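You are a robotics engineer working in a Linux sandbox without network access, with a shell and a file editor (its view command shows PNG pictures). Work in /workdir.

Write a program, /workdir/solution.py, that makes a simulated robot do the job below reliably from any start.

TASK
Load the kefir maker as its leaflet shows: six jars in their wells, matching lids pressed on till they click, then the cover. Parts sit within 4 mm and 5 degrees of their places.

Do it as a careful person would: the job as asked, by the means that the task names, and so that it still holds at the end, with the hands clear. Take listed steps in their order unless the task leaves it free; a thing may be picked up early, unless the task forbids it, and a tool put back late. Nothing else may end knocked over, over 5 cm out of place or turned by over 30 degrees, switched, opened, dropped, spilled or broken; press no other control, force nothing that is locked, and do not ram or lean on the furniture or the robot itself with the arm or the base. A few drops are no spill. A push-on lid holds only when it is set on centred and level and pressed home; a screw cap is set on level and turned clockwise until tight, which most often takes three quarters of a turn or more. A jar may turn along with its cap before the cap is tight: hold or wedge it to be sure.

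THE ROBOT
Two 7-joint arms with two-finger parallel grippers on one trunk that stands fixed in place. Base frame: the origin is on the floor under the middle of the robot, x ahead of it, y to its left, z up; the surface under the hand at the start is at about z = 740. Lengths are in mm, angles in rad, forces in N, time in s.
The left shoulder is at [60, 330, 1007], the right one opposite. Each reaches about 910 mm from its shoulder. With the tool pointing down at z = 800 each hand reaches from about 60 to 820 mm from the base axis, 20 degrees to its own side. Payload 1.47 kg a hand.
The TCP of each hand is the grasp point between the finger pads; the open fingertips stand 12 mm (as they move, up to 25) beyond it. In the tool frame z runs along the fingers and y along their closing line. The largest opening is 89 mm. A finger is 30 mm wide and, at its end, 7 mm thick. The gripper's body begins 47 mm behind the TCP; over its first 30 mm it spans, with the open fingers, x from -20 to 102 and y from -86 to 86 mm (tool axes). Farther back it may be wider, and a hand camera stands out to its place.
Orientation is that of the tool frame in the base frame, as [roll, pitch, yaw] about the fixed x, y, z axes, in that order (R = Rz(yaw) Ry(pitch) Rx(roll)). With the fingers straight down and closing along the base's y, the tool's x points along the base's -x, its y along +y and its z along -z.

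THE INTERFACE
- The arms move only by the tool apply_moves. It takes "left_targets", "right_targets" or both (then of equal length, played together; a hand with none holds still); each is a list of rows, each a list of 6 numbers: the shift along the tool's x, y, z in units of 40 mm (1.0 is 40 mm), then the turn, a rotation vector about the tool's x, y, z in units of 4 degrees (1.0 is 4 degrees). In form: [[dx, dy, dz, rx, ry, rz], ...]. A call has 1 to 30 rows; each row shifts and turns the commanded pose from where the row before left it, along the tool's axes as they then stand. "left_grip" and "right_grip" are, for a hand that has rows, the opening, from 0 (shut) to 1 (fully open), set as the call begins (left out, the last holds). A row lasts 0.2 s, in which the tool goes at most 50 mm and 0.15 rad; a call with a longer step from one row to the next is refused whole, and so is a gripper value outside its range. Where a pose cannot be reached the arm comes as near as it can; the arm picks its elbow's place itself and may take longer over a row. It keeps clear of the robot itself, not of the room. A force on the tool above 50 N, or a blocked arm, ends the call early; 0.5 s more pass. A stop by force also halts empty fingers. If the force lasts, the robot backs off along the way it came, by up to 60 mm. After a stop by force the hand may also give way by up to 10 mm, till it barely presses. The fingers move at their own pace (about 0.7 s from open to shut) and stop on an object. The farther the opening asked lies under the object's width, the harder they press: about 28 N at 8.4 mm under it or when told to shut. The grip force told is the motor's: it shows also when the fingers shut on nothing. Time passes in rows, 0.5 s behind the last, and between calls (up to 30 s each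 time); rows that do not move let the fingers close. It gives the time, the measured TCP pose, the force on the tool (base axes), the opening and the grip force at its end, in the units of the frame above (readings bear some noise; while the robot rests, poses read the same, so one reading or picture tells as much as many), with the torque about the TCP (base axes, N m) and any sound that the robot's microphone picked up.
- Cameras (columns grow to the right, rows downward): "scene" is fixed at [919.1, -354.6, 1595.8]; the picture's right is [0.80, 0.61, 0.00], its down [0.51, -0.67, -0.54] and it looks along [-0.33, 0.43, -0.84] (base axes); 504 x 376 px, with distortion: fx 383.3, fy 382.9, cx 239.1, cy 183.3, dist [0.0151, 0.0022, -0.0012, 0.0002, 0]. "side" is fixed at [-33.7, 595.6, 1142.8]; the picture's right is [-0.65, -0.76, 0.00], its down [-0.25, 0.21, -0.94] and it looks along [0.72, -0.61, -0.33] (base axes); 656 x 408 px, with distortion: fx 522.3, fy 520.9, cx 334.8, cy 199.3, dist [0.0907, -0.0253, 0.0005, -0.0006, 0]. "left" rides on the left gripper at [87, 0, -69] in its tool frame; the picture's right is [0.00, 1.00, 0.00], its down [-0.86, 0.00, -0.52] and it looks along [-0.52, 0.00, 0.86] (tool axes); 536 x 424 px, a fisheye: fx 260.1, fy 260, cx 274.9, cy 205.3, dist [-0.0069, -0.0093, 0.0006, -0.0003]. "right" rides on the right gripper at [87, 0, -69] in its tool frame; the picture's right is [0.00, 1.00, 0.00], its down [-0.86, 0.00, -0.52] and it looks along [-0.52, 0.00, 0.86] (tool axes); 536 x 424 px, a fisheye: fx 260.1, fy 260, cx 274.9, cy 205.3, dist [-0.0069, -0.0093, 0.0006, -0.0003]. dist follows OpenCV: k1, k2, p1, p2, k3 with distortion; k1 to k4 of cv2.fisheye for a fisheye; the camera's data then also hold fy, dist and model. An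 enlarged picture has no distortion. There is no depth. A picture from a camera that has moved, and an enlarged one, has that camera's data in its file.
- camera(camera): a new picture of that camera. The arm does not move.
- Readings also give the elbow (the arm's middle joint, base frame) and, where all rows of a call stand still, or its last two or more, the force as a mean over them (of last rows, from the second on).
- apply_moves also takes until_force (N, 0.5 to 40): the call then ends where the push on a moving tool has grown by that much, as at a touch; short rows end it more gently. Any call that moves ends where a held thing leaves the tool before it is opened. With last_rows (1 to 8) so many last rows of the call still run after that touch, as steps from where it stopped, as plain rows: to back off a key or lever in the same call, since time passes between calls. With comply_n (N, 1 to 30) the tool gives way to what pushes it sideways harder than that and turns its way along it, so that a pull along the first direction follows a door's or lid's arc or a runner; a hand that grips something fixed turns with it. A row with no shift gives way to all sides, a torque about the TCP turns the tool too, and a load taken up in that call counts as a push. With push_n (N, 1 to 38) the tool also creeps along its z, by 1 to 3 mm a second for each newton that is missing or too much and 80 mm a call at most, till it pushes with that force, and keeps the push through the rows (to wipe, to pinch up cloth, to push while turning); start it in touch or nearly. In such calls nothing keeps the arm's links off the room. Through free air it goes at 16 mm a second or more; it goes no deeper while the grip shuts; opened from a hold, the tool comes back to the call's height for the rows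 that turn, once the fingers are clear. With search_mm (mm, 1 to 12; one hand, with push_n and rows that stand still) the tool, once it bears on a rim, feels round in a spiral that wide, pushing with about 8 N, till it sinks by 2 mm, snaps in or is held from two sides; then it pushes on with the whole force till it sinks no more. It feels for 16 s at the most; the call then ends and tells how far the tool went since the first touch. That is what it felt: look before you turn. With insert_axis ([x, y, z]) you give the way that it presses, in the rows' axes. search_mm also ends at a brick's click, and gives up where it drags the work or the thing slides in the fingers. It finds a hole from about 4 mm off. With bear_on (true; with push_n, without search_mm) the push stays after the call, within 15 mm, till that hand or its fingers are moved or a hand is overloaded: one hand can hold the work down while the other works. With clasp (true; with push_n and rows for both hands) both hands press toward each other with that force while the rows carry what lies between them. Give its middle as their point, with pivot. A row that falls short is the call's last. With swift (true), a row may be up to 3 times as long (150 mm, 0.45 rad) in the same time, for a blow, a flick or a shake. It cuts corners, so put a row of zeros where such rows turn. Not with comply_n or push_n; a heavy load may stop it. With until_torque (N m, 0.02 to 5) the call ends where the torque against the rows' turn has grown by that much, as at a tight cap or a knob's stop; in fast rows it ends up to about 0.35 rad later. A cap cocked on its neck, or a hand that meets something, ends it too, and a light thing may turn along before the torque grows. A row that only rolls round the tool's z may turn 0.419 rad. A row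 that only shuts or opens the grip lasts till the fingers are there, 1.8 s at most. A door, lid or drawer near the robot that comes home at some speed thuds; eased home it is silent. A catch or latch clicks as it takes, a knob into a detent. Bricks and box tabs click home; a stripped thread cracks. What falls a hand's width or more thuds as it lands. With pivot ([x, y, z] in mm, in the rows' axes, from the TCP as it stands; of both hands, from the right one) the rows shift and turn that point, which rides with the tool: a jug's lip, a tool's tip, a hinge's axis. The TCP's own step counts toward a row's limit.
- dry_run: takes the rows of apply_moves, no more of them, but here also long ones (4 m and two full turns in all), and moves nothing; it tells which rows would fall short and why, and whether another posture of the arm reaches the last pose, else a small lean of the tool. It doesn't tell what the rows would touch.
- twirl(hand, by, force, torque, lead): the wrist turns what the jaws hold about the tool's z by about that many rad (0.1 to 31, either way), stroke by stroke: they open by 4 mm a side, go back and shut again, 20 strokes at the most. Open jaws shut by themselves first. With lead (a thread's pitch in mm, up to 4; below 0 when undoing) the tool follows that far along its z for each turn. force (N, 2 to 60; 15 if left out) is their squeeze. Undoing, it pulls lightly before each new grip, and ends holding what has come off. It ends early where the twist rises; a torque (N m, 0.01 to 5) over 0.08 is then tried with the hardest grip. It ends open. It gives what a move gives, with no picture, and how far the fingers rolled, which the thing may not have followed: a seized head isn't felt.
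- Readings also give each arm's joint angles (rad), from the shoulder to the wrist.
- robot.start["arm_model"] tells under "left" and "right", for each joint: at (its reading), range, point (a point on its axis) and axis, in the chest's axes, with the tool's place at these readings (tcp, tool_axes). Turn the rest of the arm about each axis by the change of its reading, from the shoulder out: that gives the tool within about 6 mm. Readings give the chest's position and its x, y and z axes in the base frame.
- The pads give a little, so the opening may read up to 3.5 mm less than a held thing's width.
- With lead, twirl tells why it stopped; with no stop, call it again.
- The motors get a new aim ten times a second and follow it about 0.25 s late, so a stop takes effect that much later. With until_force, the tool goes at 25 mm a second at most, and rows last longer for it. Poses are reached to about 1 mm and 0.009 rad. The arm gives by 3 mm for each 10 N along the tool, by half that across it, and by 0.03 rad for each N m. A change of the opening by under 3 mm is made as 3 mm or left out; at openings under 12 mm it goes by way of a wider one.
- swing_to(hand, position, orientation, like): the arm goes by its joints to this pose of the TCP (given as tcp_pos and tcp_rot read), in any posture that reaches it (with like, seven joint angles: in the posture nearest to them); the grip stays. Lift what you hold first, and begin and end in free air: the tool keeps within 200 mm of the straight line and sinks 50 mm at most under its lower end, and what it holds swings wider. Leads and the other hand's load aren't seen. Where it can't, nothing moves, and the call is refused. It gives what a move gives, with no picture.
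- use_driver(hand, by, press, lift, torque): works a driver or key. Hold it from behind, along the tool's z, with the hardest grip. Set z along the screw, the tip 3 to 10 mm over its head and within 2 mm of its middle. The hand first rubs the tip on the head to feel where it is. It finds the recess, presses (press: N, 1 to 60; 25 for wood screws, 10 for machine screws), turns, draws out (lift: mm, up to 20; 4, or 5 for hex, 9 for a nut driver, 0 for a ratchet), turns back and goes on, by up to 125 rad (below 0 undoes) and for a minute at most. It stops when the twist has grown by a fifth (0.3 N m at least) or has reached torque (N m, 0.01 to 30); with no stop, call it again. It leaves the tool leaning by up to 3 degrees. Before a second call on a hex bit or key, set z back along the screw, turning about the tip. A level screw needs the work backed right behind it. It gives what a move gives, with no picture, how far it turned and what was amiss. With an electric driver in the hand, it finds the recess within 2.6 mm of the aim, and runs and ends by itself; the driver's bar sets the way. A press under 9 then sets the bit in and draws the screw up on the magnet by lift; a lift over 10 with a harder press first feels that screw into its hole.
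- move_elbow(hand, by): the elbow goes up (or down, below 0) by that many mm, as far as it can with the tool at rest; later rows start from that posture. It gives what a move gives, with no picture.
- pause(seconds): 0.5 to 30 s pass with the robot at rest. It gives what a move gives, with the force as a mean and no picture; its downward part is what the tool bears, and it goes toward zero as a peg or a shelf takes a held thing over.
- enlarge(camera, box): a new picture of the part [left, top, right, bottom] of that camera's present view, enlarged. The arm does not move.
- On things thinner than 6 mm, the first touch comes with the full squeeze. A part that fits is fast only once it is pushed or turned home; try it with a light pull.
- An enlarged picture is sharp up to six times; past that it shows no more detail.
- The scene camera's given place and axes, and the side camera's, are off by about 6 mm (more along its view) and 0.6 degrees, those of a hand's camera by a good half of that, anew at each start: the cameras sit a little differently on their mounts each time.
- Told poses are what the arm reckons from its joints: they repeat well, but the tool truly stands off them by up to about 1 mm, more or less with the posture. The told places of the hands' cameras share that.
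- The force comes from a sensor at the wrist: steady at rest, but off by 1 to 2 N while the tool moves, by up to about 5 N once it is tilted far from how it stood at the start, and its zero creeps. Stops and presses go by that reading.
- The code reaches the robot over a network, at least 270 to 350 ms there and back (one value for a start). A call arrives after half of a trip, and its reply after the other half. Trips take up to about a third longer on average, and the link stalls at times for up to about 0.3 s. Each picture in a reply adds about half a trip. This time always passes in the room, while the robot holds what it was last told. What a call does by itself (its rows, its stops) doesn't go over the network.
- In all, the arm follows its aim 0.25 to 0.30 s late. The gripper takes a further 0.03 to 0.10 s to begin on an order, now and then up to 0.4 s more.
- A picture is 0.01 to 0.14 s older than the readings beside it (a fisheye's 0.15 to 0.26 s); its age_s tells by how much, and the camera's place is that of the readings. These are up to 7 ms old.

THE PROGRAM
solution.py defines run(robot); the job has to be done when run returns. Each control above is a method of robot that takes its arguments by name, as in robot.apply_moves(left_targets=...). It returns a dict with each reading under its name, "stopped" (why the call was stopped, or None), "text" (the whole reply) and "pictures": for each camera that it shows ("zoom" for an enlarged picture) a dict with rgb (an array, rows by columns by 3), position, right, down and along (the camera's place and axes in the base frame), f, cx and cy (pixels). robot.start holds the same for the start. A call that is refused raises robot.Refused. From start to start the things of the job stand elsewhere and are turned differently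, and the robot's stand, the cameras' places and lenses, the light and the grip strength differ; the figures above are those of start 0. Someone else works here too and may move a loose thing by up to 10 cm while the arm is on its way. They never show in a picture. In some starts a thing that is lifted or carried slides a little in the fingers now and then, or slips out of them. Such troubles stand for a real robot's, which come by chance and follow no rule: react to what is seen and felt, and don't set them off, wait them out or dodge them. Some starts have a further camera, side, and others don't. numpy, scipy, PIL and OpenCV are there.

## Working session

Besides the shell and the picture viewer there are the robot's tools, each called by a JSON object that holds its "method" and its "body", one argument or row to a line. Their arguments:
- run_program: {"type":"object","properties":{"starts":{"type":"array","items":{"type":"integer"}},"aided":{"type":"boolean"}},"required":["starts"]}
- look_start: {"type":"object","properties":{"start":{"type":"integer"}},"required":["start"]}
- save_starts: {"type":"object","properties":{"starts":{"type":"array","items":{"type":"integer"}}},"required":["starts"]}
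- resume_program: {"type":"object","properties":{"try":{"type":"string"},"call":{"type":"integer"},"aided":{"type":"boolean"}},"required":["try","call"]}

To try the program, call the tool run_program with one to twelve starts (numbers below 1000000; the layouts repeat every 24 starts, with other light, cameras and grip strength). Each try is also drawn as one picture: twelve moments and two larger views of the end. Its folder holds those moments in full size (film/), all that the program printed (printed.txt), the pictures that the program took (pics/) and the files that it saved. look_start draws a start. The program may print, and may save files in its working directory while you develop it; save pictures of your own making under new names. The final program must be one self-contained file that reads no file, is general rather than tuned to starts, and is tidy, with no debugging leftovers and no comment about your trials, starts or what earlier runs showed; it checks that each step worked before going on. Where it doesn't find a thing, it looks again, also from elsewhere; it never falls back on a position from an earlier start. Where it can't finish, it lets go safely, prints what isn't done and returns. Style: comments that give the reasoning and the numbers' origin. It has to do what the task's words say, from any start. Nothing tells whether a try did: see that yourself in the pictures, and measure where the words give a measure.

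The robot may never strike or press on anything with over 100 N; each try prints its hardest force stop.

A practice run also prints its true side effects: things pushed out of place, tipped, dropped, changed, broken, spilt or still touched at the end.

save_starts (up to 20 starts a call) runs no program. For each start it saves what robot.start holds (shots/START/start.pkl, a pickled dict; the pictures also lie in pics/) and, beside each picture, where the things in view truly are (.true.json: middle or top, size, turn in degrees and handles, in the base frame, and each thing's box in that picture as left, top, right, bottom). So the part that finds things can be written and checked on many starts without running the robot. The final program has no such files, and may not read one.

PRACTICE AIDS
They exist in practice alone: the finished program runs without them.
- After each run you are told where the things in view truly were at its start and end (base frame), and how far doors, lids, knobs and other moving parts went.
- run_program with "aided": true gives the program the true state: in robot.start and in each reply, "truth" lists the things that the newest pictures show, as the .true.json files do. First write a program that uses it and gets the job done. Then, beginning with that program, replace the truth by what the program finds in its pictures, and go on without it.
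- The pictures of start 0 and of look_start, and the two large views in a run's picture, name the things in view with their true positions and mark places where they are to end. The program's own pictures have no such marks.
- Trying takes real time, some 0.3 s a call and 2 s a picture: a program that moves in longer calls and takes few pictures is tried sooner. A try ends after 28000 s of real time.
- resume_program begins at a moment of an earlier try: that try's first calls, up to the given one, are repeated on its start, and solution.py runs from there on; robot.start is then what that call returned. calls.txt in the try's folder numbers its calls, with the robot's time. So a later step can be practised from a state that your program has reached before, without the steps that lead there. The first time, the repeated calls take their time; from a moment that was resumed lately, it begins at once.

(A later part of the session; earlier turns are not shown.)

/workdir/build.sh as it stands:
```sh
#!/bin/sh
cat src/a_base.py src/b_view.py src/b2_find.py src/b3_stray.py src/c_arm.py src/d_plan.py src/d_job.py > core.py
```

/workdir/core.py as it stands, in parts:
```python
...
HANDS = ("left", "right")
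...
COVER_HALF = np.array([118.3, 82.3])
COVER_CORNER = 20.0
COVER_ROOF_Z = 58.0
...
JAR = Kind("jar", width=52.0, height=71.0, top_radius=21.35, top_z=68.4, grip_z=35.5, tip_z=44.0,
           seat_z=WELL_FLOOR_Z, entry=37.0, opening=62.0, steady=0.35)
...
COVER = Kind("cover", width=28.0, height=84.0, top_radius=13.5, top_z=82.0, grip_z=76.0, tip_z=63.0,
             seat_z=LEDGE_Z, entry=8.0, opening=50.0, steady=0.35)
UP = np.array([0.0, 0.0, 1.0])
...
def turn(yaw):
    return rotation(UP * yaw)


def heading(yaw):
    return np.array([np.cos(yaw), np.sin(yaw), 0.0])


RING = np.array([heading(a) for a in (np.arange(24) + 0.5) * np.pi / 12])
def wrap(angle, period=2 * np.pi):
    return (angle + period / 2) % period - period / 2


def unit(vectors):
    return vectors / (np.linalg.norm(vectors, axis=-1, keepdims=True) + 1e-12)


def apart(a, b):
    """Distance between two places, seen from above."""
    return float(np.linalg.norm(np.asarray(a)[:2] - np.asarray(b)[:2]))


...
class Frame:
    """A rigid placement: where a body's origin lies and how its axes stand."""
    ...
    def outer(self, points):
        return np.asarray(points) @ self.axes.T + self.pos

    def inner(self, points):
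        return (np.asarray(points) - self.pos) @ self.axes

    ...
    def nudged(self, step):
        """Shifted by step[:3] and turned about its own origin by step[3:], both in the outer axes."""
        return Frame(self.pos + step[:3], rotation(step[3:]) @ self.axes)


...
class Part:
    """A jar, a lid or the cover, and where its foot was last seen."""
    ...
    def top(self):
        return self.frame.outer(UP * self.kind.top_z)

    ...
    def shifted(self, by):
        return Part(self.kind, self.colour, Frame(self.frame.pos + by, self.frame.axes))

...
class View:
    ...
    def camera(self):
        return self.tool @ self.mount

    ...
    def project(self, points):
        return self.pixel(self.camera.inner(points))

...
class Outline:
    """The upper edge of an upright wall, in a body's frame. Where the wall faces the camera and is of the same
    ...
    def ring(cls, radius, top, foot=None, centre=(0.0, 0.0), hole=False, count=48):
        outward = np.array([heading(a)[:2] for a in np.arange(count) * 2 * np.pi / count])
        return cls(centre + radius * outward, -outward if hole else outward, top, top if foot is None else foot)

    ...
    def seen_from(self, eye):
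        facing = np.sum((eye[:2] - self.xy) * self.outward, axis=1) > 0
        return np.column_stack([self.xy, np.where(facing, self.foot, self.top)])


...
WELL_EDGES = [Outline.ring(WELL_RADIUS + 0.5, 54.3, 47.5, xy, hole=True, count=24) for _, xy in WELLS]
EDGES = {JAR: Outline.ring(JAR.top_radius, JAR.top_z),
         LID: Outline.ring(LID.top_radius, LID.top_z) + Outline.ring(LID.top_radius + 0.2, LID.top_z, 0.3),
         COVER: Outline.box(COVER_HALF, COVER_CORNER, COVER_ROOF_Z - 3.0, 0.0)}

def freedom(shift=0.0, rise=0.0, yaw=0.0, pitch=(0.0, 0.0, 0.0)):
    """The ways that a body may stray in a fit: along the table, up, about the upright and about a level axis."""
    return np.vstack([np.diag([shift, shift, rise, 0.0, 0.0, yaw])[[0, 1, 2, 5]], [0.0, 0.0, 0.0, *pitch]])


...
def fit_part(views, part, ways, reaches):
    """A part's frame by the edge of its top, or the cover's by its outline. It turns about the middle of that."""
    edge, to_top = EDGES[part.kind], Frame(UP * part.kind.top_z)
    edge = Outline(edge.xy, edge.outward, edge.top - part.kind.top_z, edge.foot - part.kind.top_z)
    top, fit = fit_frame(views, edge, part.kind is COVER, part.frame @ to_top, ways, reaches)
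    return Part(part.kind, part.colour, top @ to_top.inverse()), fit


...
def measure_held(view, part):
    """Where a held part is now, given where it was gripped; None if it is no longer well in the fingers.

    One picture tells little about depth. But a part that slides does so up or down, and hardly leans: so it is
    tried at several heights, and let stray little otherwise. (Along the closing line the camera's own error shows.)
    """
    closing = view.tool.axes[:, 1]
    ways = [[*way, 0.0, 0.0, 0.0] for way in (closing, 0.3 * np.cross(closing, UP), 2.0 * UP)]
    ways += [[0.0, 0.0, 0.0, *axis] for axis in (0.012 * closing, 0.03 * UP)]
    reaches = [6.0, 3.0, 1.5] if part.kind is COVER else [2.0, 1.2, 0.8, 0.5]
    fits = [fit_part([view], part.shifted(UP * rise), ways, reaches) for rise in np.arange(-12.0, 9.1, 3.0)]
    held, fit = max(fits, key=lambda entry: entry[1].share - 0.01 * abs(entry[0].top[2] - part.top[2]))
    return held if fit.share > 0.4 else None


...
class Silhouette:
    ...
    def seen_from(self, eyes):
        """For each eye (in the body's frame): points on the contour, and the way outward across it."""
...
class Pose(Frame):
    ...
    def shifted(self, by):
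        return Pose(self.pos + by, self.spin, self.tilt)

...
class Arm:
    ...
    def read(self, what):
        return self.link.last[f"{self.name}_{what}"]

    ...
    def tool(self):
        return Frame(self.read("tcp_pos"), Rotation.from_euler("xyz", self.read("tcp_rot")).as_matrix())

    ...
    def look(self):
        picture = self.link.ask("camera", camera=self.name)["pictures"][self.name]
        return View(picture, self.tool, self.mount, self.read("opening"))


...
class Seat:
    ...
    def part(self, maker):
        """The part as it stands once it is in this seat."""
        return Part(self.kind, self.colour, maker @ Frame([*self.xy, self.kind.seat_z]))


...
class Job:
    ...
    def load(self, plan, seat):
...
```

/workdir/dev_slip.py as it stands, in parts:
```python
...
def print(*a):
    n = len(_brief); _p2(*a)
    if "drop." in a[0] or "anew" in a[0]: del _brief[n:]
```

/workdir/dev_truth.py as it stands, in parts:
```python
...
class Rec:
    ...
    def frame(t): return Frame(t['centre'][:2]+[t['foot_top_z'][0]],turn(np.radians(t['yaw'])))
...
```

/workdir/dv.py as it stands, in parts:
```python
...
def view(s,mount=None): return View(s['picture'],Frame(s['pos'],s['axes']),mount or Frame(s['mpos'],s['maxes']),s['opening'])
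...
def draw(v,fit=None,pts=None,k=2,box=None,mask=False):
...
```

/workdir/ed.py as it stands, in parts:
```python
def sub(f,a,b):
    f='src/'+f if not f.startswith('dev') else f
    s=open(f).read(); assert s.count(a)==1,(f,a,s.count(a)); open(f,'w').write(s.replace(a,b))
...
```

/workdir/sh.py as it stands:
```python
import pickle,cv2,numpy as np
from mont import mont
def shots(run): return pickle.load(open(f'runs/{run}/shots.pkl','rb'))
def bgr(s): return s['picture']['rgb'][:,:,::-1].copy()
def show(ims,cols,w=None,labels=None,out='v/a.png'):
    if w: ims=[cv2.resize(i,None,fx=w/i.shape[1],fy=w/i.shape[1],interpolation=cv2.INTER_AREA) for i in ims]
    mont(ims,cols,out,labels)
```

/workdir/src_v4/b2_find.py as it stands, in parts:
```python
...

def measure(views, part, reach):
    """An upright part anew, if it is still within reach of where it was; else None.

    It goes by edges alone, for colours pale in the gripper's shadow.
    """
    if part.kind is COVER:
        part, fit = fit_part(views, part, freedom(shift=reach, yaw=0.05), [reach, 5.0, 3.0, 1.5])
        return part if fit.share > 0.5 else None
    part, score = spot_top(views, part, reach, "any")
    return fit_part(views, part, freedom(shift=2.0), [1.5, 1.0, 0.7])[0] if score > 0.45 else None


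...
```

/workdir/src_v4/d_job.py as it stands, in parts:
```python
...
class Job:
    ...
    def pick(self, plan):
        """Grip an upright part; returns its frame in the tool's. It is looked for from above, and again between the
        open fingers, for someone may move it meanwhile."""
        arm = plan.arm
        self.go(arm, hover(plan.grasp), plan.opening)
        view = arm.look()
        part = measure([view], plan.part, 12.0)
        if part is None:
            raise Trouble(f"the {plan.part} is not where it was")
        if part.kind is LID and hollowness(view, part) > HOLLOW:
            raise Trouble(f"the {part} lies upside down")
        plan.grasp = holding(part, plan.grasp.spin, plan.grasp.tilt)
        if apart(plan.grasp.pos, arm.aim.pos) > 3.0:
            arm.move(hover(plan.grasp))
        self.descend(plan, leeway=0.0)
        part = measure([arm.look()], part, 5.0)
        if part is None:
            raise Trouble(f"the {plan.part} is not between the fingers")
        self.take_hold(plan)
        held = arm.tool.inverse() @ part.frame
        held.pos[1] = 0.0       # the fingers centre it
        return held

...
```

```bash
cd /workdir; cat > e22.py <<'E'
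from dv import *
import core
R=pickle.load(open('/tmp/cov.pkl','rb'))
box=Outline.box(COVER_HALF, COVER_CORNER, COVER_ROOF_Z - 3.0, 0.0)
core.EDGES[COVER]=e=box+Outline.ring(13.5,81.,66.,count=96)
ims=[];lab=[]
for run,n,v,p,ins,tr in R:
    if run in ('019_start55','024_start31','024_start27'):
        p=Part(COVER,'green',p.frame); q=measure_held(v,p); print(run,p.frame.pos,np.degrees(p.frame.yaw),q.frame.pos,np.degrees([q.frame.yaw,q.frame.lean]),tr)
        for r in (p,q): ims.append(draw(v,pts=r.frame.outer(e.seen_from(r.frame.inner(v.camera.pos))),k=1.5))
show([ims[i] for i in (0,2,4,1,3,5)],3,w=640)
E
python3 e22.py | cut -c1-330
```

```text
019_start55 [680.7 -75.7 846.6] 1.9026031218810018 [678.68 -67.02 851.67] [0.77 4.33] []
024_start27 [462.3 -47.6 847. ] 1.3780426668768446 [462.31 -47.95 848.3 ] [4.43 0.79] [{'name': 'kefir maker cover', 'centre': [463.0, -48.0, 889.0], 'size': [237.0, 165.0, 84.0], 'yaw': -176.0, 'tilt': 1, 'foot_top_z': [845.0, 933.0]}]
024_start31 [679.3 -74.1 846. ] 2.153043368901351 [677.78 -67.83 848.99] [1.1 2.8] [{'name': 'kefir maker cover', 'centre': [678.0, -71.0, 888.0], 'size': [237.0, 165.0, 84.0], 'yaw': -179.0, 'tilt': 1, 'foot_top_z': [845.0, 931.0]}]
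```

View /workdir/v/a.png

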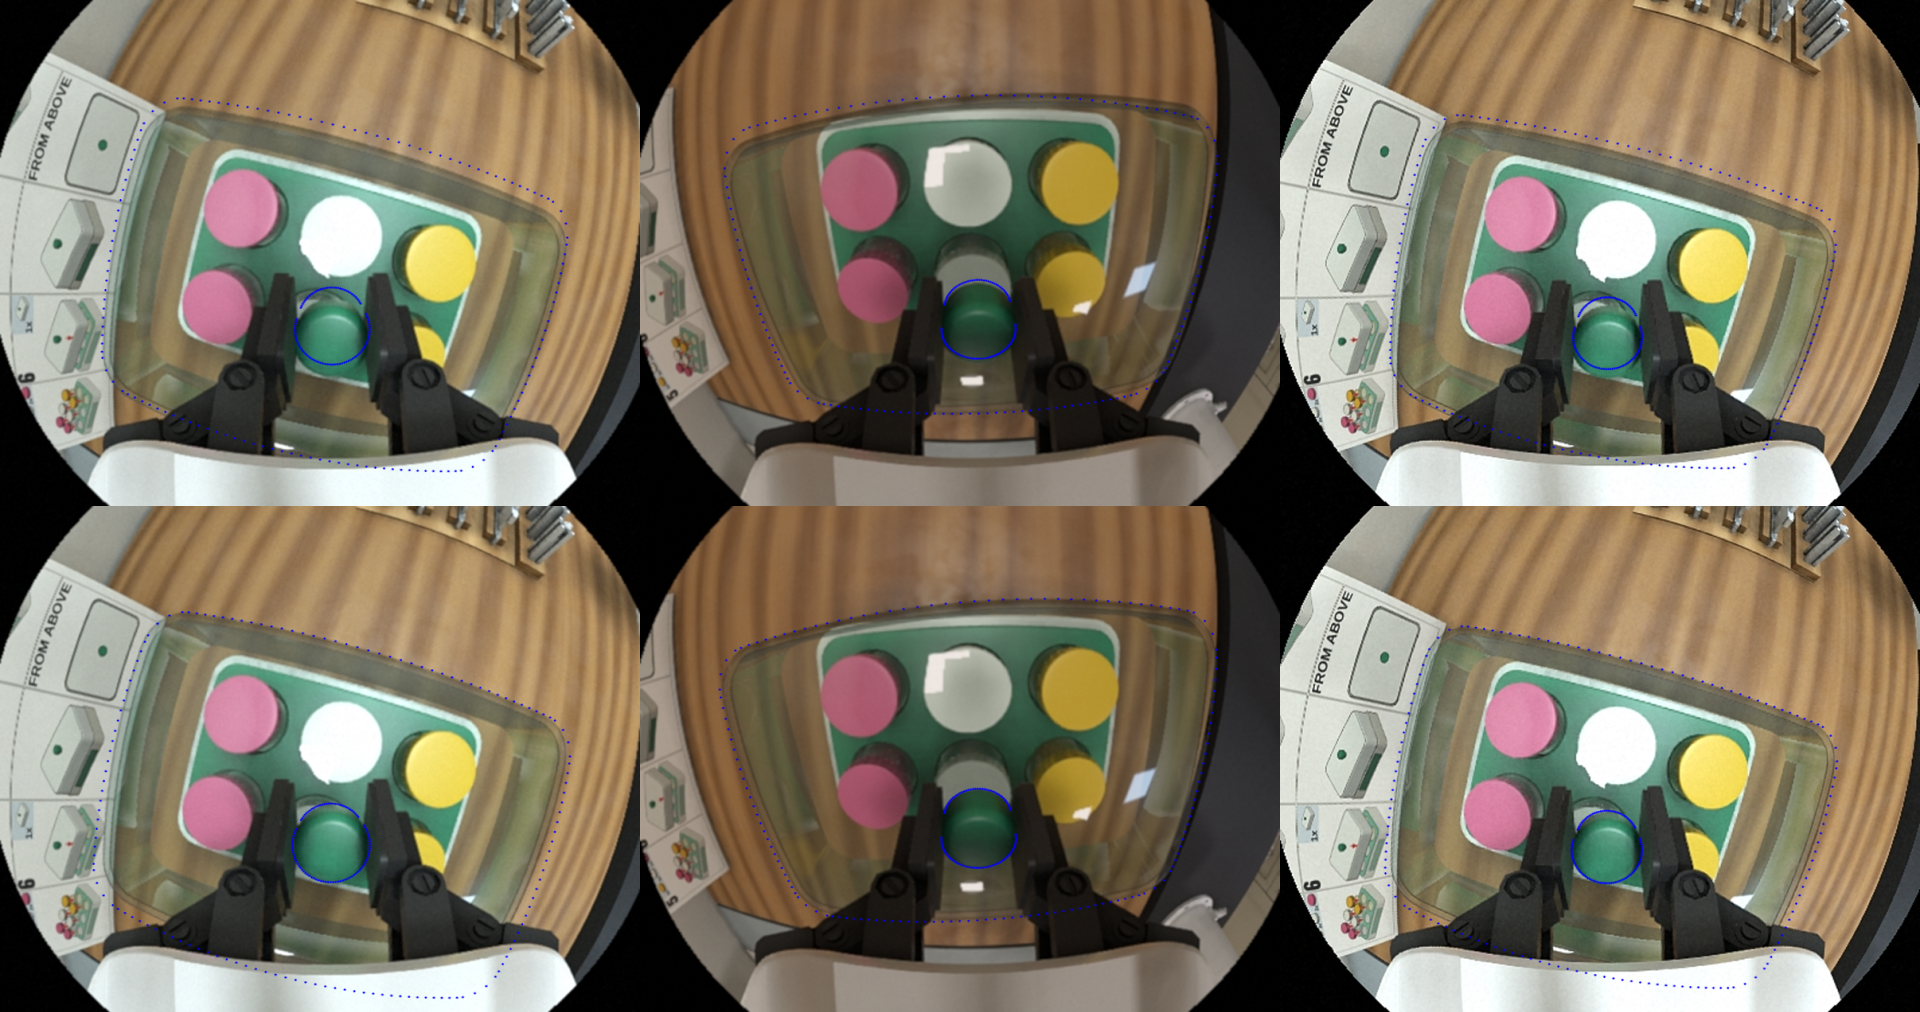

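```bash
cd /workdir; cat > e23.py <<'E'
from dv import *
R=pickle.load(open('/tmp/cov.pkl','rb'))
ims=[];lab=[]
for run,n,v,p,ins,tr in R:
    if run in ('024_start31','024_start27','024_start30'):
        S=shots(run); ks=[j for j in range(n) if S[j]['tag']=='pick'][-2:]
        for j in ks+[n]:
            w=view(S[j]); t=[t for t in S[j]['truth'] if 'cover' in t['name']][0]; f=Frame(np.array(t['centre'])-UP*42,turn(np.radians(t['yaw'])))
            w.lens=dict(w.lens); w.lens['rgb']=np.uint8(255*(w.lens['rgb']/255.)**.6)
            pts=np.vstack([f.outer(RING*14+UP*z) for z in (58,84)])
            ims.append(draw(w,pts=pts,k=3,box=(w.project(f.outer(UP*74)),60))); e=f.inner(w.camera.pos)-UP*76; lab.append('%.0f deg'%np.degrees(np.arccos(unit(e)[2])))
show(ims,5,labels=lab)
E
python3 e23.py
```

```text
(no output)
```

View /workdir/v/a.png

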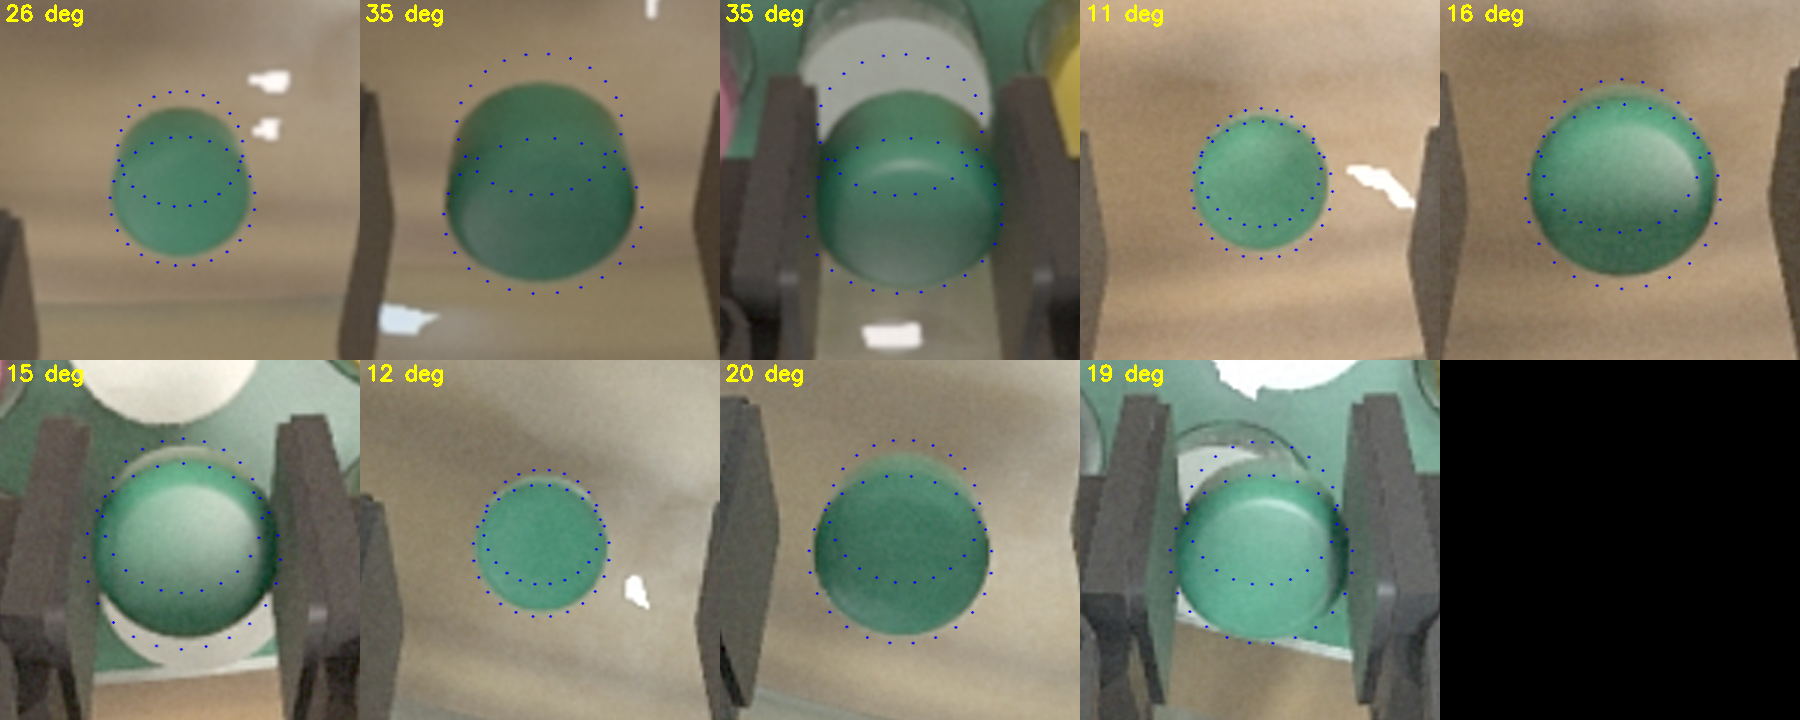

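```bash
cd /workdir; cat > e21.py <<'E'
from dv import *
import core
R=pickle.load(open('/tmp/cov.pkl','rb'))
box=Outline.box(COVER_HALF, COVER_CORNER, COVER_ROOF_Z - 3.0, 0.0)
def mh(view,part,across,pitch):
    closing = view.tool.axes[:, 1]
    ways = [[*way, 0.0, 0.0, 0.0] for way in (closing, across * np.cross(closing, UP), 2.0 * UP)]
    ways += [[0.0, 0.0, 0.0, *axis] for axis in (pitch * closing, 0.03 * UP)]
    fits = [fit_part([view], part.shifted(UP * rise), ways, [6.0, 3.0, 1.5]) for rise in np.arange(-12.0, 9.1, 3.0)]
    return max(fits, key=lambda entry: entry[1].share - 0.01 * abs(entry[0].top[2] - part.top[2]))[0]
def job(a):
    name,e,across,pitch=a; core.EDGES[COVER]=e; s=''
    for slide in (0,7):
        o=[]
        for run,n,v,p,ins,tr in R:
            p=Part(COVER,'green',p.frame); q=mh(v,p.shifted(UP*slide),across,pitch)
            ref=np.array(tr[0]['centre'])-UP*42 if tr else p.frame.pos+([-1.5,3.5,0] if run=='019_start55' else [0,0,0])
            o.append((q.frame.pos[2]-ref[2],apart(q.frame.outer(UP*42),ref),np.degrees(q.frame.lean)))
        o=np.array(o); s+='%s %.1f %.3f s%d dz %s xy %s lean %s %s\n'%(name,across,pitch,slide,np.sort(o[:,0])[[0,1,2,18,-1]].round(1),np.sort(o[:,1])[[18,-4,-3,-2,-1]].round(1),np.sort(o[:,2])[[18,-2,-1]].round(1), R[np.argmax(o[:,1])][0])
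    return s
A=[(n,e,ac,pi) for n,e in (('box',box),('73/96',box+Outline.ring(13.5,81.,73.,count=96)),('81/96',box+Outline.ring(13.5,81.,count=96)),('66/96',box+Outline.ring(13.5,81.,66.,count=96))) for ac,pi in ((.3,.012),(1.,.012),(1.,.004))]
from multiprocessing import Pool
with Pool(2) as P:
    for s in P.imap(job,A): print(s,end='')
E
python3 e21.py
```

```text
box 0.3 0.012 s0 dz [-5.4 -4.2 -3.7 -0.   0.6] xy [0.5 1.7 1.7 2.9 3.3] lean [0.2 1.5 2.1] 019_start55
box 0.3 0.012 s7 dz [-5.3 -5.  -4.3  0.   1. ] xy [0.5 1.7 1.9 2.9 3.2] lean [0.3 1.5 2. ] 019_start55
box 1.0 0.012 s0 dz [-5.8 -5.4 -5.3  0.   0.6] xy [0.6 1.7 1.8 2.  2.6] lean [0.3 0.7 0.8] 019_start48
box 1.0 0.012 s7 dz [-5.8 -5.2 -4.3  0.2  7.2] xy [0.6 1.7 1.8 2.  6.5] lean [0.3 0.7 0.8] 019_start48
box 1.0 0.004 s0 dz [-5.4 -5.3 -5.2  0.   0.6] xy [0.6 1.9 1.9 1.9 2.6] lean [0.2 0.6 0.7] 019_start48
box 1.0 0.004 s7 dz [-5.2 -4.9 -4.4  0.1  7.1] xy [0.6 1.9 1.9 2.1 6.5] lean [0.2 0.6 0.7] 019_start48
73/96 0.3 0.012 s0 dz [-5.1 -4.8 -2.  -0.   3.7] xy [0.5 1.5 1.5 1.6 2.1] lean [0.3 2.8 3.5] 019_start55
73/96 0.3 0.012 s7 dz [-5.5 -2.6 -2.   0.   3.9] xy [0.5 1.4 1.5 1.6 2.1] lean [0.3 3.2 3.6] 019_start55
73/96 1.0 0.012 s0 dz [-4.8 -4.8 -1.8  0.   0.7] xy [0.6 1.6 1.6 1.7 1.9] lean [0.3 0.7 0.9] 019_start55
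73/96 1.0 0.012 s7 dz [-5.3 -2.3 -1.6  0.   1. ] xy [0.6 1.2 1.6 1.9 1.9] lean [0.4 1.3 2.6] 019_start55
73/96 1.0 0.004 s0 dz [-4.9 -4.5 -1.8  0.   0.7] xy [0.5 1.6 1.7 1.7 1.9] lean [0.2 0.6 0.6] 019_start55
73/96 1.0 0.004 s7 dz [-5.3 -1.5 -0.9  0.2  8. ] xy [0.5 1.5 1.6 1.9 5.4] lean [0.2 0.6 0.6] 026_start67
81/96 0.3 0.012 s0 dz [-8.8 -2.4 -1.8 -0.2  3.7] xy [0.5 1.5 1.6 1.8 2.3] lean [0.3 2.7 3.4] 019_start55
81/96 0.3 0.012 s7 dz [-2.4 -1.7 -1.6 -0.   3.5] xy [0.5 1.5 1.6 1.8 2.3] lean [0.4 2.8 3.3] 019_start55
81/96 1.0 0.012 s0 dz [-5.4 -2.4 -1.5 -0.2  0.6] xy [0.6 1.2 1.6 1.7 2. ] lean [0.4 1.2 3.4] 019_start55
81/96 1.0 0.012 s7 dz [-2.4 -1.5 -1.4 -0.1  4.4] xy [0.6 1.6 1.7 2.  2.8] lean [0.4 1.2 3. ] 024_start27
81/96 1.0 0.004 s0 dz [-2.5 -1.9 -1.9 -0.1  0.6] xy [0.6 1.4 1.7 1.7 1.9] lean [0.3 0.6 0.9] 019_start55
81/96 1.0 0.004 s7 dz [-2.5 -1.9 -1.7 -0.1  1.4] xy [0.6 1.3 1.7 1.8 1.9] lean [0.3 0.6 0.9] 019_start55
66/96 0.3 0.012 s0 dz [-0.8 -0.6 -0.5  0.3  5.1] xy [0.5 1.1 1.1 1.5 2.1] lean [0.3 2.8 4.3] 019_start55
66/96 0.3 0.012 s7 dz [-0.8 -0.6 -0.5  0.4  5.6] xy [0.5 1.1 1.1 1.4 2.1] lean [0.3 2.8 4.6] 019_start55
66/96 1.0 0.012 s0 dz [-0.7 -0.5 -0.5  0.3  2. ] xy [0.5 1.1 1.1 1.6 2. ] lean [0.3 1.2 2.1] 019_start55
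66/96 1.0 0.012 s7 dz [-0.7 -0.7 -0.5  0.4  2.1] xy [0.5 1.1 1.1 1.6 2. ] lean [0.3 1.7 2. ] 019_start55
66/96 1.0 0.004 s0 dz [-6.4 -0.8 -0.7  0.2  1.6] xy [0.5 1.1 1.6 2.  3.5] lean [0.2 0.6 0.6] 026_start67
66/96 1.0 0.004 s7 dz [-0.8 -0.5 -0.5  0.4 11.9] xy [0.6 1.1 1.6 1.9 7.7] lean [0.2 0.6 0.6] 026_start67
```

```bash
cd /workdir; python3 - <<'E'
from ed import sub
sub('b2_find.py','''         COVER: Outline.box(COVER_HALF, COVER_CORNER, COVER_ROOF_Z - 3.0, 0.0)}''','''         COVER: COVER_EDGE + KNOB_EDGE}''')
sub('b2_find.py','''EDGES = {JAR:''','''# The clear cover's edge is a double line; the inner one would pass for a cover 7 mm lower, but for the knob.
COVER_EDGE = Outline.box(COVER_HALF, COVER_CORNER, COVER_ROOF_Z - 3.0, 0.0)
KNOB_EDGE = Outline.ring(COVER.top_radius, 81.0, 66.0, count=96)
EDGES = {JAR:''')
sub('b2_find.py','''    ways = [[*way, 0.0, 0.0, 0.0] for way in (closing, 0.3 * np.cross(closing, UP), 2.0 * UP)]
    ways += [[0.0, 0.0, 0.0, *axis] for axis in (0.012 * closing, 0.03 * UP)]
    reaches = [6.0, 3.0, 1.5] if part.kind is COVER else [2.0, 1.2, 0.8, 0.5]
''','''    # Tilted pads may push the cover's round knob a little along them.
    play, reaches = (1.0, [6.0, 3.0, 1.5]) if part.kind is COVER else (0.3, [2.0, 1.2, 0.8, 0.5])
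    ways = [[*way, 0.0, 0.0, 0.0] for way in (closing, play * np.cross(closing, UP), 2.0 * UP)]
    ways += [[0.0, 0.0, 0.0, *axis] for axis in (0.012 * closing, 0.03 * UP)]
''')
E
sh build.sh; cat > e24.py <<'E'
from dv import *
import core,glob
def job(run):
    S=shots(run); out=[]
    if not S[0]['truth']: return out
    mounts={h:[s for s in S if s['hand']==h][-1] for h in HANDS}
    def cov(s):
        t=[t for t in s['truth'] or [] if 'cover' in t['name']]
        return t[0] if t else None
    groups=[('survey',S[:6] if S[5]['tag']=='take_stock' else [s for s in S if s['tag']=='take_stock'][:6])]
    for i,s in enumerate(S):
        t=cov(s)
        if t and s['tag'] in('pick','place') and apart(t['centre'],s['pos'])<25 and s['opening']>40 and t['tilt']<2 and t['centre'][2] in (782,829): groups.append((s['tag'],[s]))
    for tag,G in groups:
        t=[cov(s) for s in G if cov(s)][0]; V=[view(s,Frame(mounts[s['hand']]['mpos'],mounts[s['hand']]['maxes'])) for s in G]
        f=Frame(np.array(t['centre'])-UP*42,turn(np.radians(t['yaw']))); r=[]
        for e in (COVER_EDGE,COVER_EDGE+KNOB_EDGE):
            core.EDGES[COVER]=e
            p=Part(COVER,'g',f.nudged(np.array([1.5,-1.5,0,0,0,.01])))
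            q,fit=fit_part(V,p,freedom(shift=6,yaw=.05),[6,5,3,1.5])
            a=max(fit_part(V,p.shifted(40*heading(k)),freedom(shift=12,yaw=.05),[12,5,3,1.5])[1].share for k in range(6))
            r+=[apart(q.top,f.pos),np.degrees(abs(wrap(q.frame.yaw-f.yaw))),fit.share,a]
        out.append((tag,r))
    return out
from multiprocessing import Pool
with Pool(2) as P: R=sum(P.map(job,[d[5:] for d in sorted(glob.glob('runs/01[0-9]*')+glob.glob('runs/02*')) if glob.glob(d+'/shots.pkl') and d[5:8]>='014']),[])
for tag in ('survey','pick','place'):
    a=np.array([r for t,r in R if t==tag]); print(tag,len(a))
    for k in (0,4): print('   xy',np.percentile(a[:,k],[50,90,100]),'yaw',np.percentile(a[:,k+1],[50,90,100]),'share',np.percentile(a[:,k+2],[0,10,50]),'absent',np.percentile(a[:,k+3],[50,100]))
E
python3 e24.py
```

```text
multiprocessing.pool.RemoteTraceback: 
"""
Traceback (most recent call last):
  File "/workdir/e24.py", line 5, in job
    if not S[0]['truth']: return out
           ~^^^
IndexError: list index out of range
"""

The above exception was the direct cause of the following exception:

Traceback (most recent call last):
  File "/workdir/e24.py", line 26, in <module>
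    with Pool(2) as P: R=sum(P.map(job,[d[5:] for d in sorted(glob.glob('runs/01[0-9]*')+glob.glob('runs/02*')) if glob.glob(d+'/shots.pkl') and d[5:8]>='014']),[])
                             ~~~~~^^^^^^^^^^^^^^^^^^^^^^^^^^^^^^^^^^^^^^^^^^^^^^^^^^^^^^^^^^^^^^^^^^^^^^^^^^^^^^^^^^^^^^^^^^^^^^^^^^^^^^^^^^^^^^^^^^^^^^^^^^^^^^
IndexError: list index out of range
```

```bash
cd /workdir; sed -i "s/if not S\[0\]\['truth'\]: return out/if len(S)<14 or not S[0]['truth'] or len({s['hand'] for s in S})<2: return out/; s/>='014'/>='020'/" e24.py; python3 e24.py
```

```text
survey 21
   xy [0.52 1.42 1.74] yaw [0.15 0.49 0.52] share [0.75 0.78 0.83] absent [0.5  0.54]
   xy [0.56 1.35 2.05] yaw [0.14 0.48 0.52] share [0.79 0.81 0.85] absent [0.32 0.37]
pick 26
   xy [0.96 1.56 7.75] yaw [0.14 0.53 0.7 ] share [0.62 0.71 0.89] absent [0.47 0.94]
   xy [0.74 1.34 1.5 ] yaw [0.15 0.55 0.72] share [0.73 0.8  0.9 ] absent [0.3  0.95]
place 12
   xy [0.51 2.81 3.24] yaw [0.23 0.4  0.61] share [0.71 0.72 0.92] absent [0.4  0.69]
   xy [0.67 1.35 1.93] yaw [0.25 0.75 0.91] share [0.61 0.65 0.73] absent [0.24 0.48]
```

```bash
cd /workdir; cat > e25.py <<'E'
from dv import *
R=pickle.load(open('/tmp/sc.pkl','rb'))
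sel=[r for r in R if r[2]=='pick' and r[5]==12 and .2<r[6]<.65]
print([(r[0],r[1],r[3],round(r[6],2)) for r in sel]); print([(r[0],r[1],r[3],round(r[6],2)) for r in R if r[5]==5 and .2<r[6]<.56])
show([bgr(shots(r[0])[r[1]]) for r in sel],4,w=400,labels=['%s %d %.2f'%(r[0],r[1],r[6]) for r in sel])
E
python3 e25.py
```

```text
[('025_start34', 34, 'pink', 0.46), ('025_start35', 55, 'pink', 0.57), ('025_start35', 175, 'pink', 0.61), ('025_start35', 182, 'pink', 0.62), ('025_start35', 199, 'pink', 0.64), ('025_start35', 206, 'pink', 0.6), ('025_start35', 241, 'pink', 0.54), ('025_start35', 248, 'pink', 0.53), ('025_start35', 295, 'pink', 0.59), ('025_start36', 69, 'white', 0.45), ('025_start36', 76, 'white', 0.45), ('025_start38', 57, 'white', 0.45)]
[('019_start45', 30, 'yellow', 0.55), ('019_start47', 30, 'yellow', 0.51), ('025_start37', 122, 'yellow', 0.44), ('025_start37', 130, 'yellow', 0.44), ('025_start38', 58, 'white', 0.54), ('026_start60', 30, 'yellow', 0.56), ('026_start61', 31, 'yellow', 0.39), ('026_start61', 39, 'yellow', 0.4), ('026_start63', 39, 'yellow', 0.5), ('026_start66', 32, 'yellow', 0.55), ('026_start67', 31, 'yellow', 0.53)]
```

View /workdir/v/a.png

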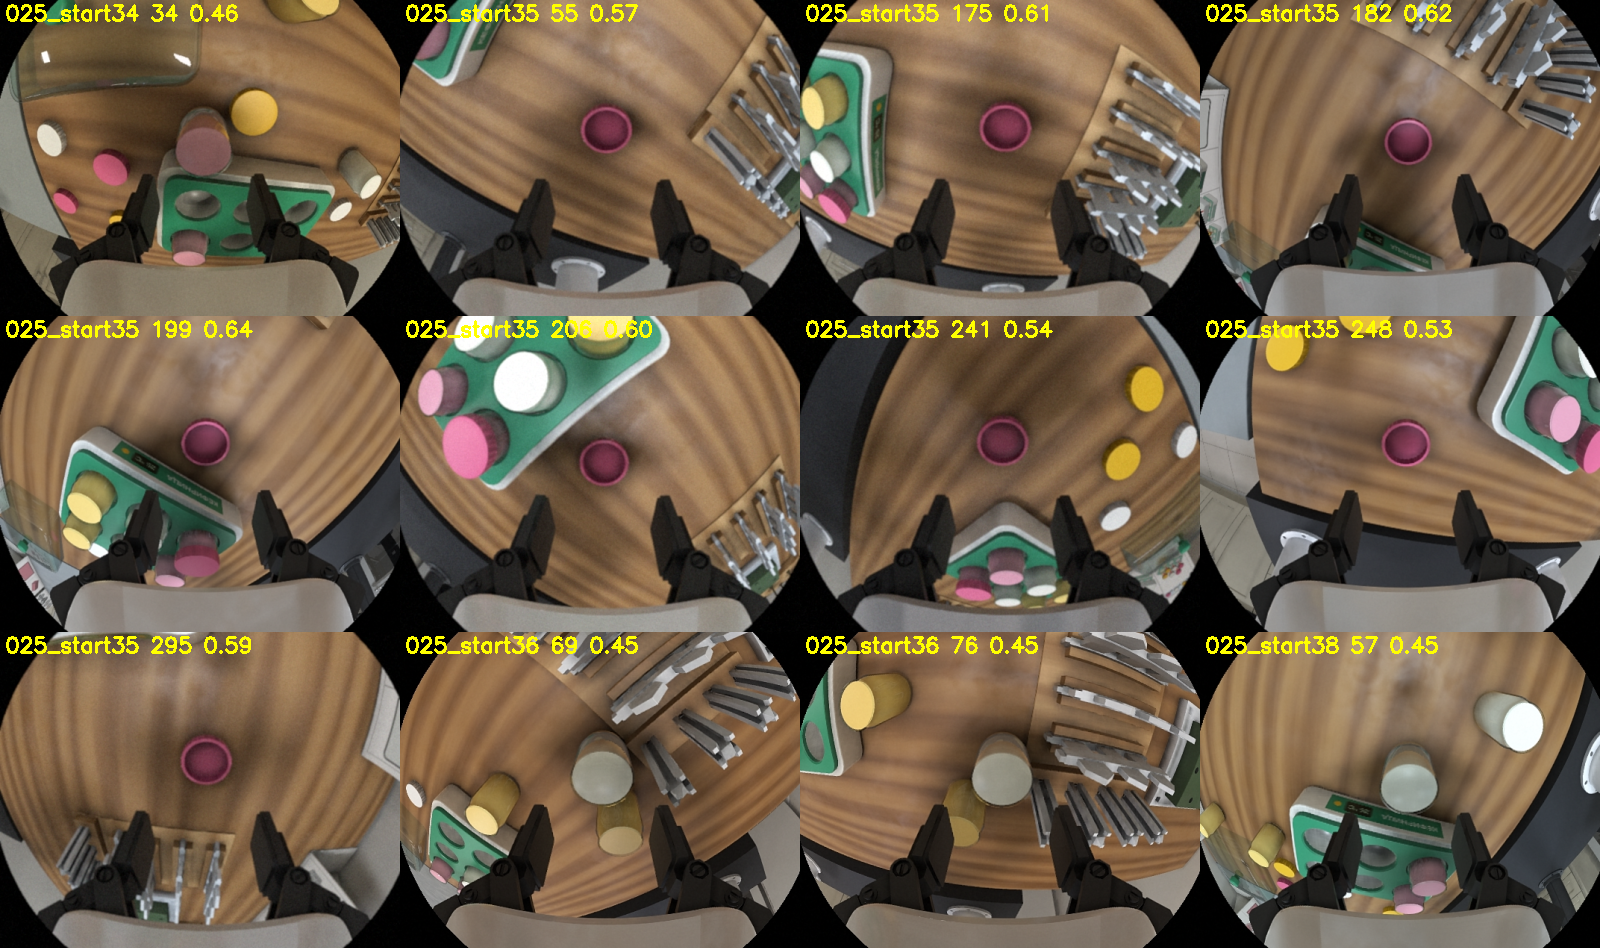

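```bash
cd /workdir; python3 - <<'E'
from ed import sub
sub('b2_find.py','''def measure(views, part, reach):
    """An upright part anew, if it is still within reach of where it was; else None.

    It goes by edges alone, for colours pale in the gripper's shadow.
    """''','''def measure(views, part, reach, least=0.6):
    """An upright part anew, if it is still within reach of where it was; else None.

    It goes by edges alone, for colours pale in the gripper's shadow. In the open a top scores 0.75 or more and an
    upturned jar's bottom 0.45; between the fingers a top may score as little as 0.4, and the bare table 0.15.
    """''')
sub('b2_find.py',"[0] if score > 0.45 else None","[0] if score > least else None")
sub('d_job.py',"part = measure([arm.look()], part, 5.0)","part = measure([arm.look()], part, 5.0, least=0.28)")
E
sh build.sh; grep -n -A22 "shot 57 pick" runs/025_start38/log.txt | sed 's/  */ /g' | cut -c1-170; python3 wh.py 025_start38 plain | head -20; for r in 026_start58 026_start63 026_start67; do grep -A14 "held thing left the tool; the commanded pose is now the measured one\.$" runs/$r/log.txt | grep -v shot | sed 's/  */ /g' | cut -c1-150; done
```

```text
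139: 538.0 shot 57 pick
140- 538.0 measure [white jar[ 394. -222. 740.], 12.00] => white jar[ 388.7 -223.8 740. ]
141- 543.4 l {'until_force': 6.0} [ 388.3 -223.5 806. ] F [-0.4, 0.4, 0.2] op 62.1 0.1 
142- 543.4 shot 58 pick
143- 543.4 measure [white jar[ 388.7 -223.8 740. ], 5.00] => white jar[ 390.9 -221.8 740. ]
144- 545.8 l {'left_grip': 0.0} [ 388.5 -223.6 807. ] F [1.1, -0.5, 1.8] op 52.0 28.1 
145- 549.8 DROP white jar 16 17 [351.6 15.2 912.8]
146- 551.3 l {'left_grip': 1.0} [350.4 24.4 913.3] F [-0.3, 0.4, 0.1] op 88.7 0.1 thud 
147- 554.0 l {'left_grip': 0.0} [350.5 24.3 913.3] F [-0.3, 0.4, 0.2] op 0.0 22.9 
148- 554.0 ** Looking again, for drop.
149- 565.0 shot 59 take_stock
150- 568.6 shot 60 take_stock
151- 572.2 shot 61 take_stock
152- 584.1 shot 62 take_stock
153- 587.6 shot 63 take_stock
154- 591.1 shot 64 take_stock
155- 591.1 spot_maker [] => F[404. -64. 740.]/177.0
156- 591.1 fit_maker [F[404.9 -66.2 739.5]/-3.1, 10.00] => F[404.6 -66.1 739.9]/-3.1
157- 591.1 measure [cover[739.7 155.1 740. ], 6.00] => cover[739.8 155.1 740. ]
158- 591.1 find_parts [F[404.6 -66.1 739.9]/-3.1] => [white jar[ 316. -308. 740.], white lid[602. 268. 740.], pink lid[608. 182. 740.], yellow jar[594. -26. 740.], pink l
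159- 591.1 spot_strays [F[404.6 -66.1 739.9]/-3.1] => [white jar[422.2 52.8 768.1] lean 91.6, white jar[399.8 -31.3 764.1] lean 16.7, white jar[ 834.3 -466.2 751.5] lean 
160- 617.0 shot 65 fetch_stray
161- 621.8 shot 66 fetch_stray
0 21 take_stock plain kefir jar [316.0, -307.0, 775.0] 0
0 21 take_stock plain kefir jar [636.0, -233.0, 775.0] 0
51 492 take_stock plain kefir jar [392.0, -222.0, 775.0] 180
59 565 take_stock plain kefir jar [416.0, 86.0, 766.0] 90
69 676 take_stock plain kefir jar [559.0, -277.0, 775.0] 0
85 799 place plain kefir jar [335.0, -141.0, 881.0] 0
86 810 place plain kefir jar [403.0, -103.0, 793.0] 0
89 833 place plain kefir jar [350.0, -87.0, 881.0] 0
90 845 place plain kefir jar [407.0, -30.0, 793.0] 0
 274.3 ** Looking again, for the right arm stopped: stopped in row 7 (right hand): the held thing left the tool; the commanded pose is now the measure
 310.5 spot_maker [] => F[504. -56. 740.]/87.0
 310.5 fit_maker [F[507. -55.8 740. ]/-92.5, 10.00] => F[506. -54.9 740. ]/-92.4
 310.5 measure [cover[740.4 155.6 740. ], 6.00] => cover[740.3 155.6 740. ]
 310.5 find_parts [F[506. -54.9 740. ]/-92.4] => [white lid[ 496. -272. 740.], white lid[590. 244. 740.], pink lid[554. 140. 740.], yellow jar[ 878. -
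 323.7 choose => plan 74 right yellow jar[ 878. -302. 740.] P[ 871.4 -302.9 810.4]/7/46 -> yellow jar[ 539.1 -128.4 758. ] P[ 543.7 -133. 828.5]/135/4
 328.2 measure [yellow jar[ 878. -302. 740.], 12.00] => yellow jar[ 879. -301.4 740. ]
 332.3 r {'until_force': 6.0} [ 872.9 -303.3 811.4] F [0.0, -0.6, 0.1] op 61.9 0.0 
 150.6 ** Looking again, for the right arm stopped: stopped in row 6 (right hand): the held thing left the tool; the commanded pose is now the measure
 188.1 spot_maker [] => F[536. 4. 740.]/99.0
 188.1 fit_maker [F[538. 5.1 740. ]/-81.3, 10.00] => F[537.2 5.4 740. ]/-81.1
 188.1 measure [cover[736.3 289. 740. ], 6.00] => cover[736.3 289. 740. ]
 188.1 find_parts [F[537.2 5.4 740. ]/-81.1] => [white jar[698. -14. 740.], white jar[ 430. -198. 740.], yellow jar[ 630. -208. 740.], pink lid[704. 7
 202.4 choose => plan 19 right pink jar[ 750. -184. 740.] P[ 749.1 -183.8 808.8]/-15/10 -> pink jar[490.5 71. 758. ] P[489.6 71.2 826.8]/-15/10
 206.7 measure [pink jar[ 750. -184. 740.], 12.00] => pink jar[ 749.7 -184. 740. ]
 210.9 r {'until_force': 6.0} [ 747.3 -183.3 809.1] F [0.1, 0.2, -0.3] op 62.1 0.0 
 553.3 ** Looking again, for the left arm stopped: stopped in row 5 (left hand): the held thing left the tool; the commanded pose is now the measured 
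 588.6 spot_maker [] => F[528. -12. 740.]/96.0
 588.6 fit_maker [F[529.6 -12.6 740. ]/-84.5, 10.00] => F[530.2 -12.7 739.6]/-84.3
 588.6 measure [cover[530.2 -12.7 786.6], 6.00] => None
 588.6 measure [cover[744.4 175.7 740. ], 6.00] => cover[744.4 175.7 740. ]
 588.6 find_parts [F[530.2 -12.7 739.6]/-84.3] => [cover[744.4 175.7 740. ]]
 599.9 choose => plan 24 left cover[744.4 175.7 740. ] P[743.9 176.9 830. ]/-68/10 -> cover[530.2 -12.7 786.6] P[529.6 -11.5 876.6]/-61/10
 604.2 measure [cover[744.4 175.7 740. ], 12.00] => cover[747.7 176.7 740. ]
```

```bash
cd /workdir; awk 'length>120 {print FILENAME":"FNR": "length": "$0}' src/*.py; cat > unused.py <<'E'
import ast,re,collections
s=open('core.py').read(); t=ast.parse(s)
uses=collections.Counter()
for n in ast.walk(t):
    if isinstance(n,ast.Name) and isinstance(n.ctx,ast.Load): uses[n.id]+=1
    if isinstance(n,ast.Attribute) and isinstance(n.ctx,ast.Load): uses[n.attr]+=1
for n in ast.walk(t):
    if isinstance(n,(ast.FunctionDef,ast.ClassDef)) and not uses[n.name] and not n.name.startswith('__'): print('def',n.name)
    if isinstance(n,ast.alias) and not uses[n.asname or n.name]: print('import',n.name)
    if isinstance(n,ast.Name) and isinstance(n.ctx,ast.Store) and not uses[n.id]: print('name',n.id,n.lineno)
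    if isinstance(n,ast.Attribute) and isinstance(n.ctx,ast.Store) and not uses[n.attr]: print('attr',n.attr)
    if isinstance(n,ast.FunctionDef):
        loads={m.id for m in ast.walk(n) if isinstance(m,ast.Name) and isinstance(m.ctx,ast.Load)}
        for a in n.args.args:
            if a.arg not in loads: print('arg',n.name,a.arg)
        for m in ast.walk(n):
            if isinstance(m,ast.Name) and isinstance(m.ctx,ast.Store) and m.id not in loads and m.id!='_': print('local',n.name,m.id)
E
python3 unused.py; grep -n -B3 "^# ----" core.py | grep -v "^--" | cut -c1-60
```

```text
src/c_arm.py:35: 121:     """The tool pose that grips a round part on its middle line, with the fingers' lowest corner level with a spot on it.
src/d_job.py:156: 125:                      for spin, ahead, tilt in ((-1.6, 40.0, 0.0), (0.0, -40.0, NADIR), (0.0, -130.0, 0.8), (1.6, 40.0, 0.0))]
src/d_plan.py:180: 122:             plans += cheapest(self.set_down(half, held, Pose(spot, spin, swung)) for spot in spots for spin in SPINS[::3])
def run
arg way_to self
arg descend self
arg insert self
name _ 640
name _ 782
name _ 504
name _ 706
name _ 630
name _ 797
name _ 523
name _ 528
name _ 459
name _ 459
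71-    """A step did not go as planned; the job looks again 
72-
73-
74:# -------------------------------------------------------
201-        return "cover" if self.kind is COVER else f"{sel
202-
203-
204:# ------------------------------------------------------
234-    return np.vstack([finger_points(opening, side, PAD +
235-
236-
237:# ------------------------------------------------------
375-    return np.unravel_index(np.argmax(scores), scores.sh
376-
377-
378:# ------------------------------------------------------
494-    return frame.nudged(fit.step @ freedom), fit
495-
496-
497:# ------------------------------------------------------
707-        return self.inland[row, column]
708-
709-
710:# ------------------------------------------------------
846-        part = right_way_up(views, part)
847-    return part.shifted(UP * (TABLE - part.bottom)) if p
848-
849:# ------------------------------------------------------
1096-        return View(picture, self.tool, self.mount, sel
1097-
1098-
1099:# -----------------------------------------------------
1289-        return self.joined(half, cost, goal, drop)
1290-
1291-
1292:# -----------------------------------------------------
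```

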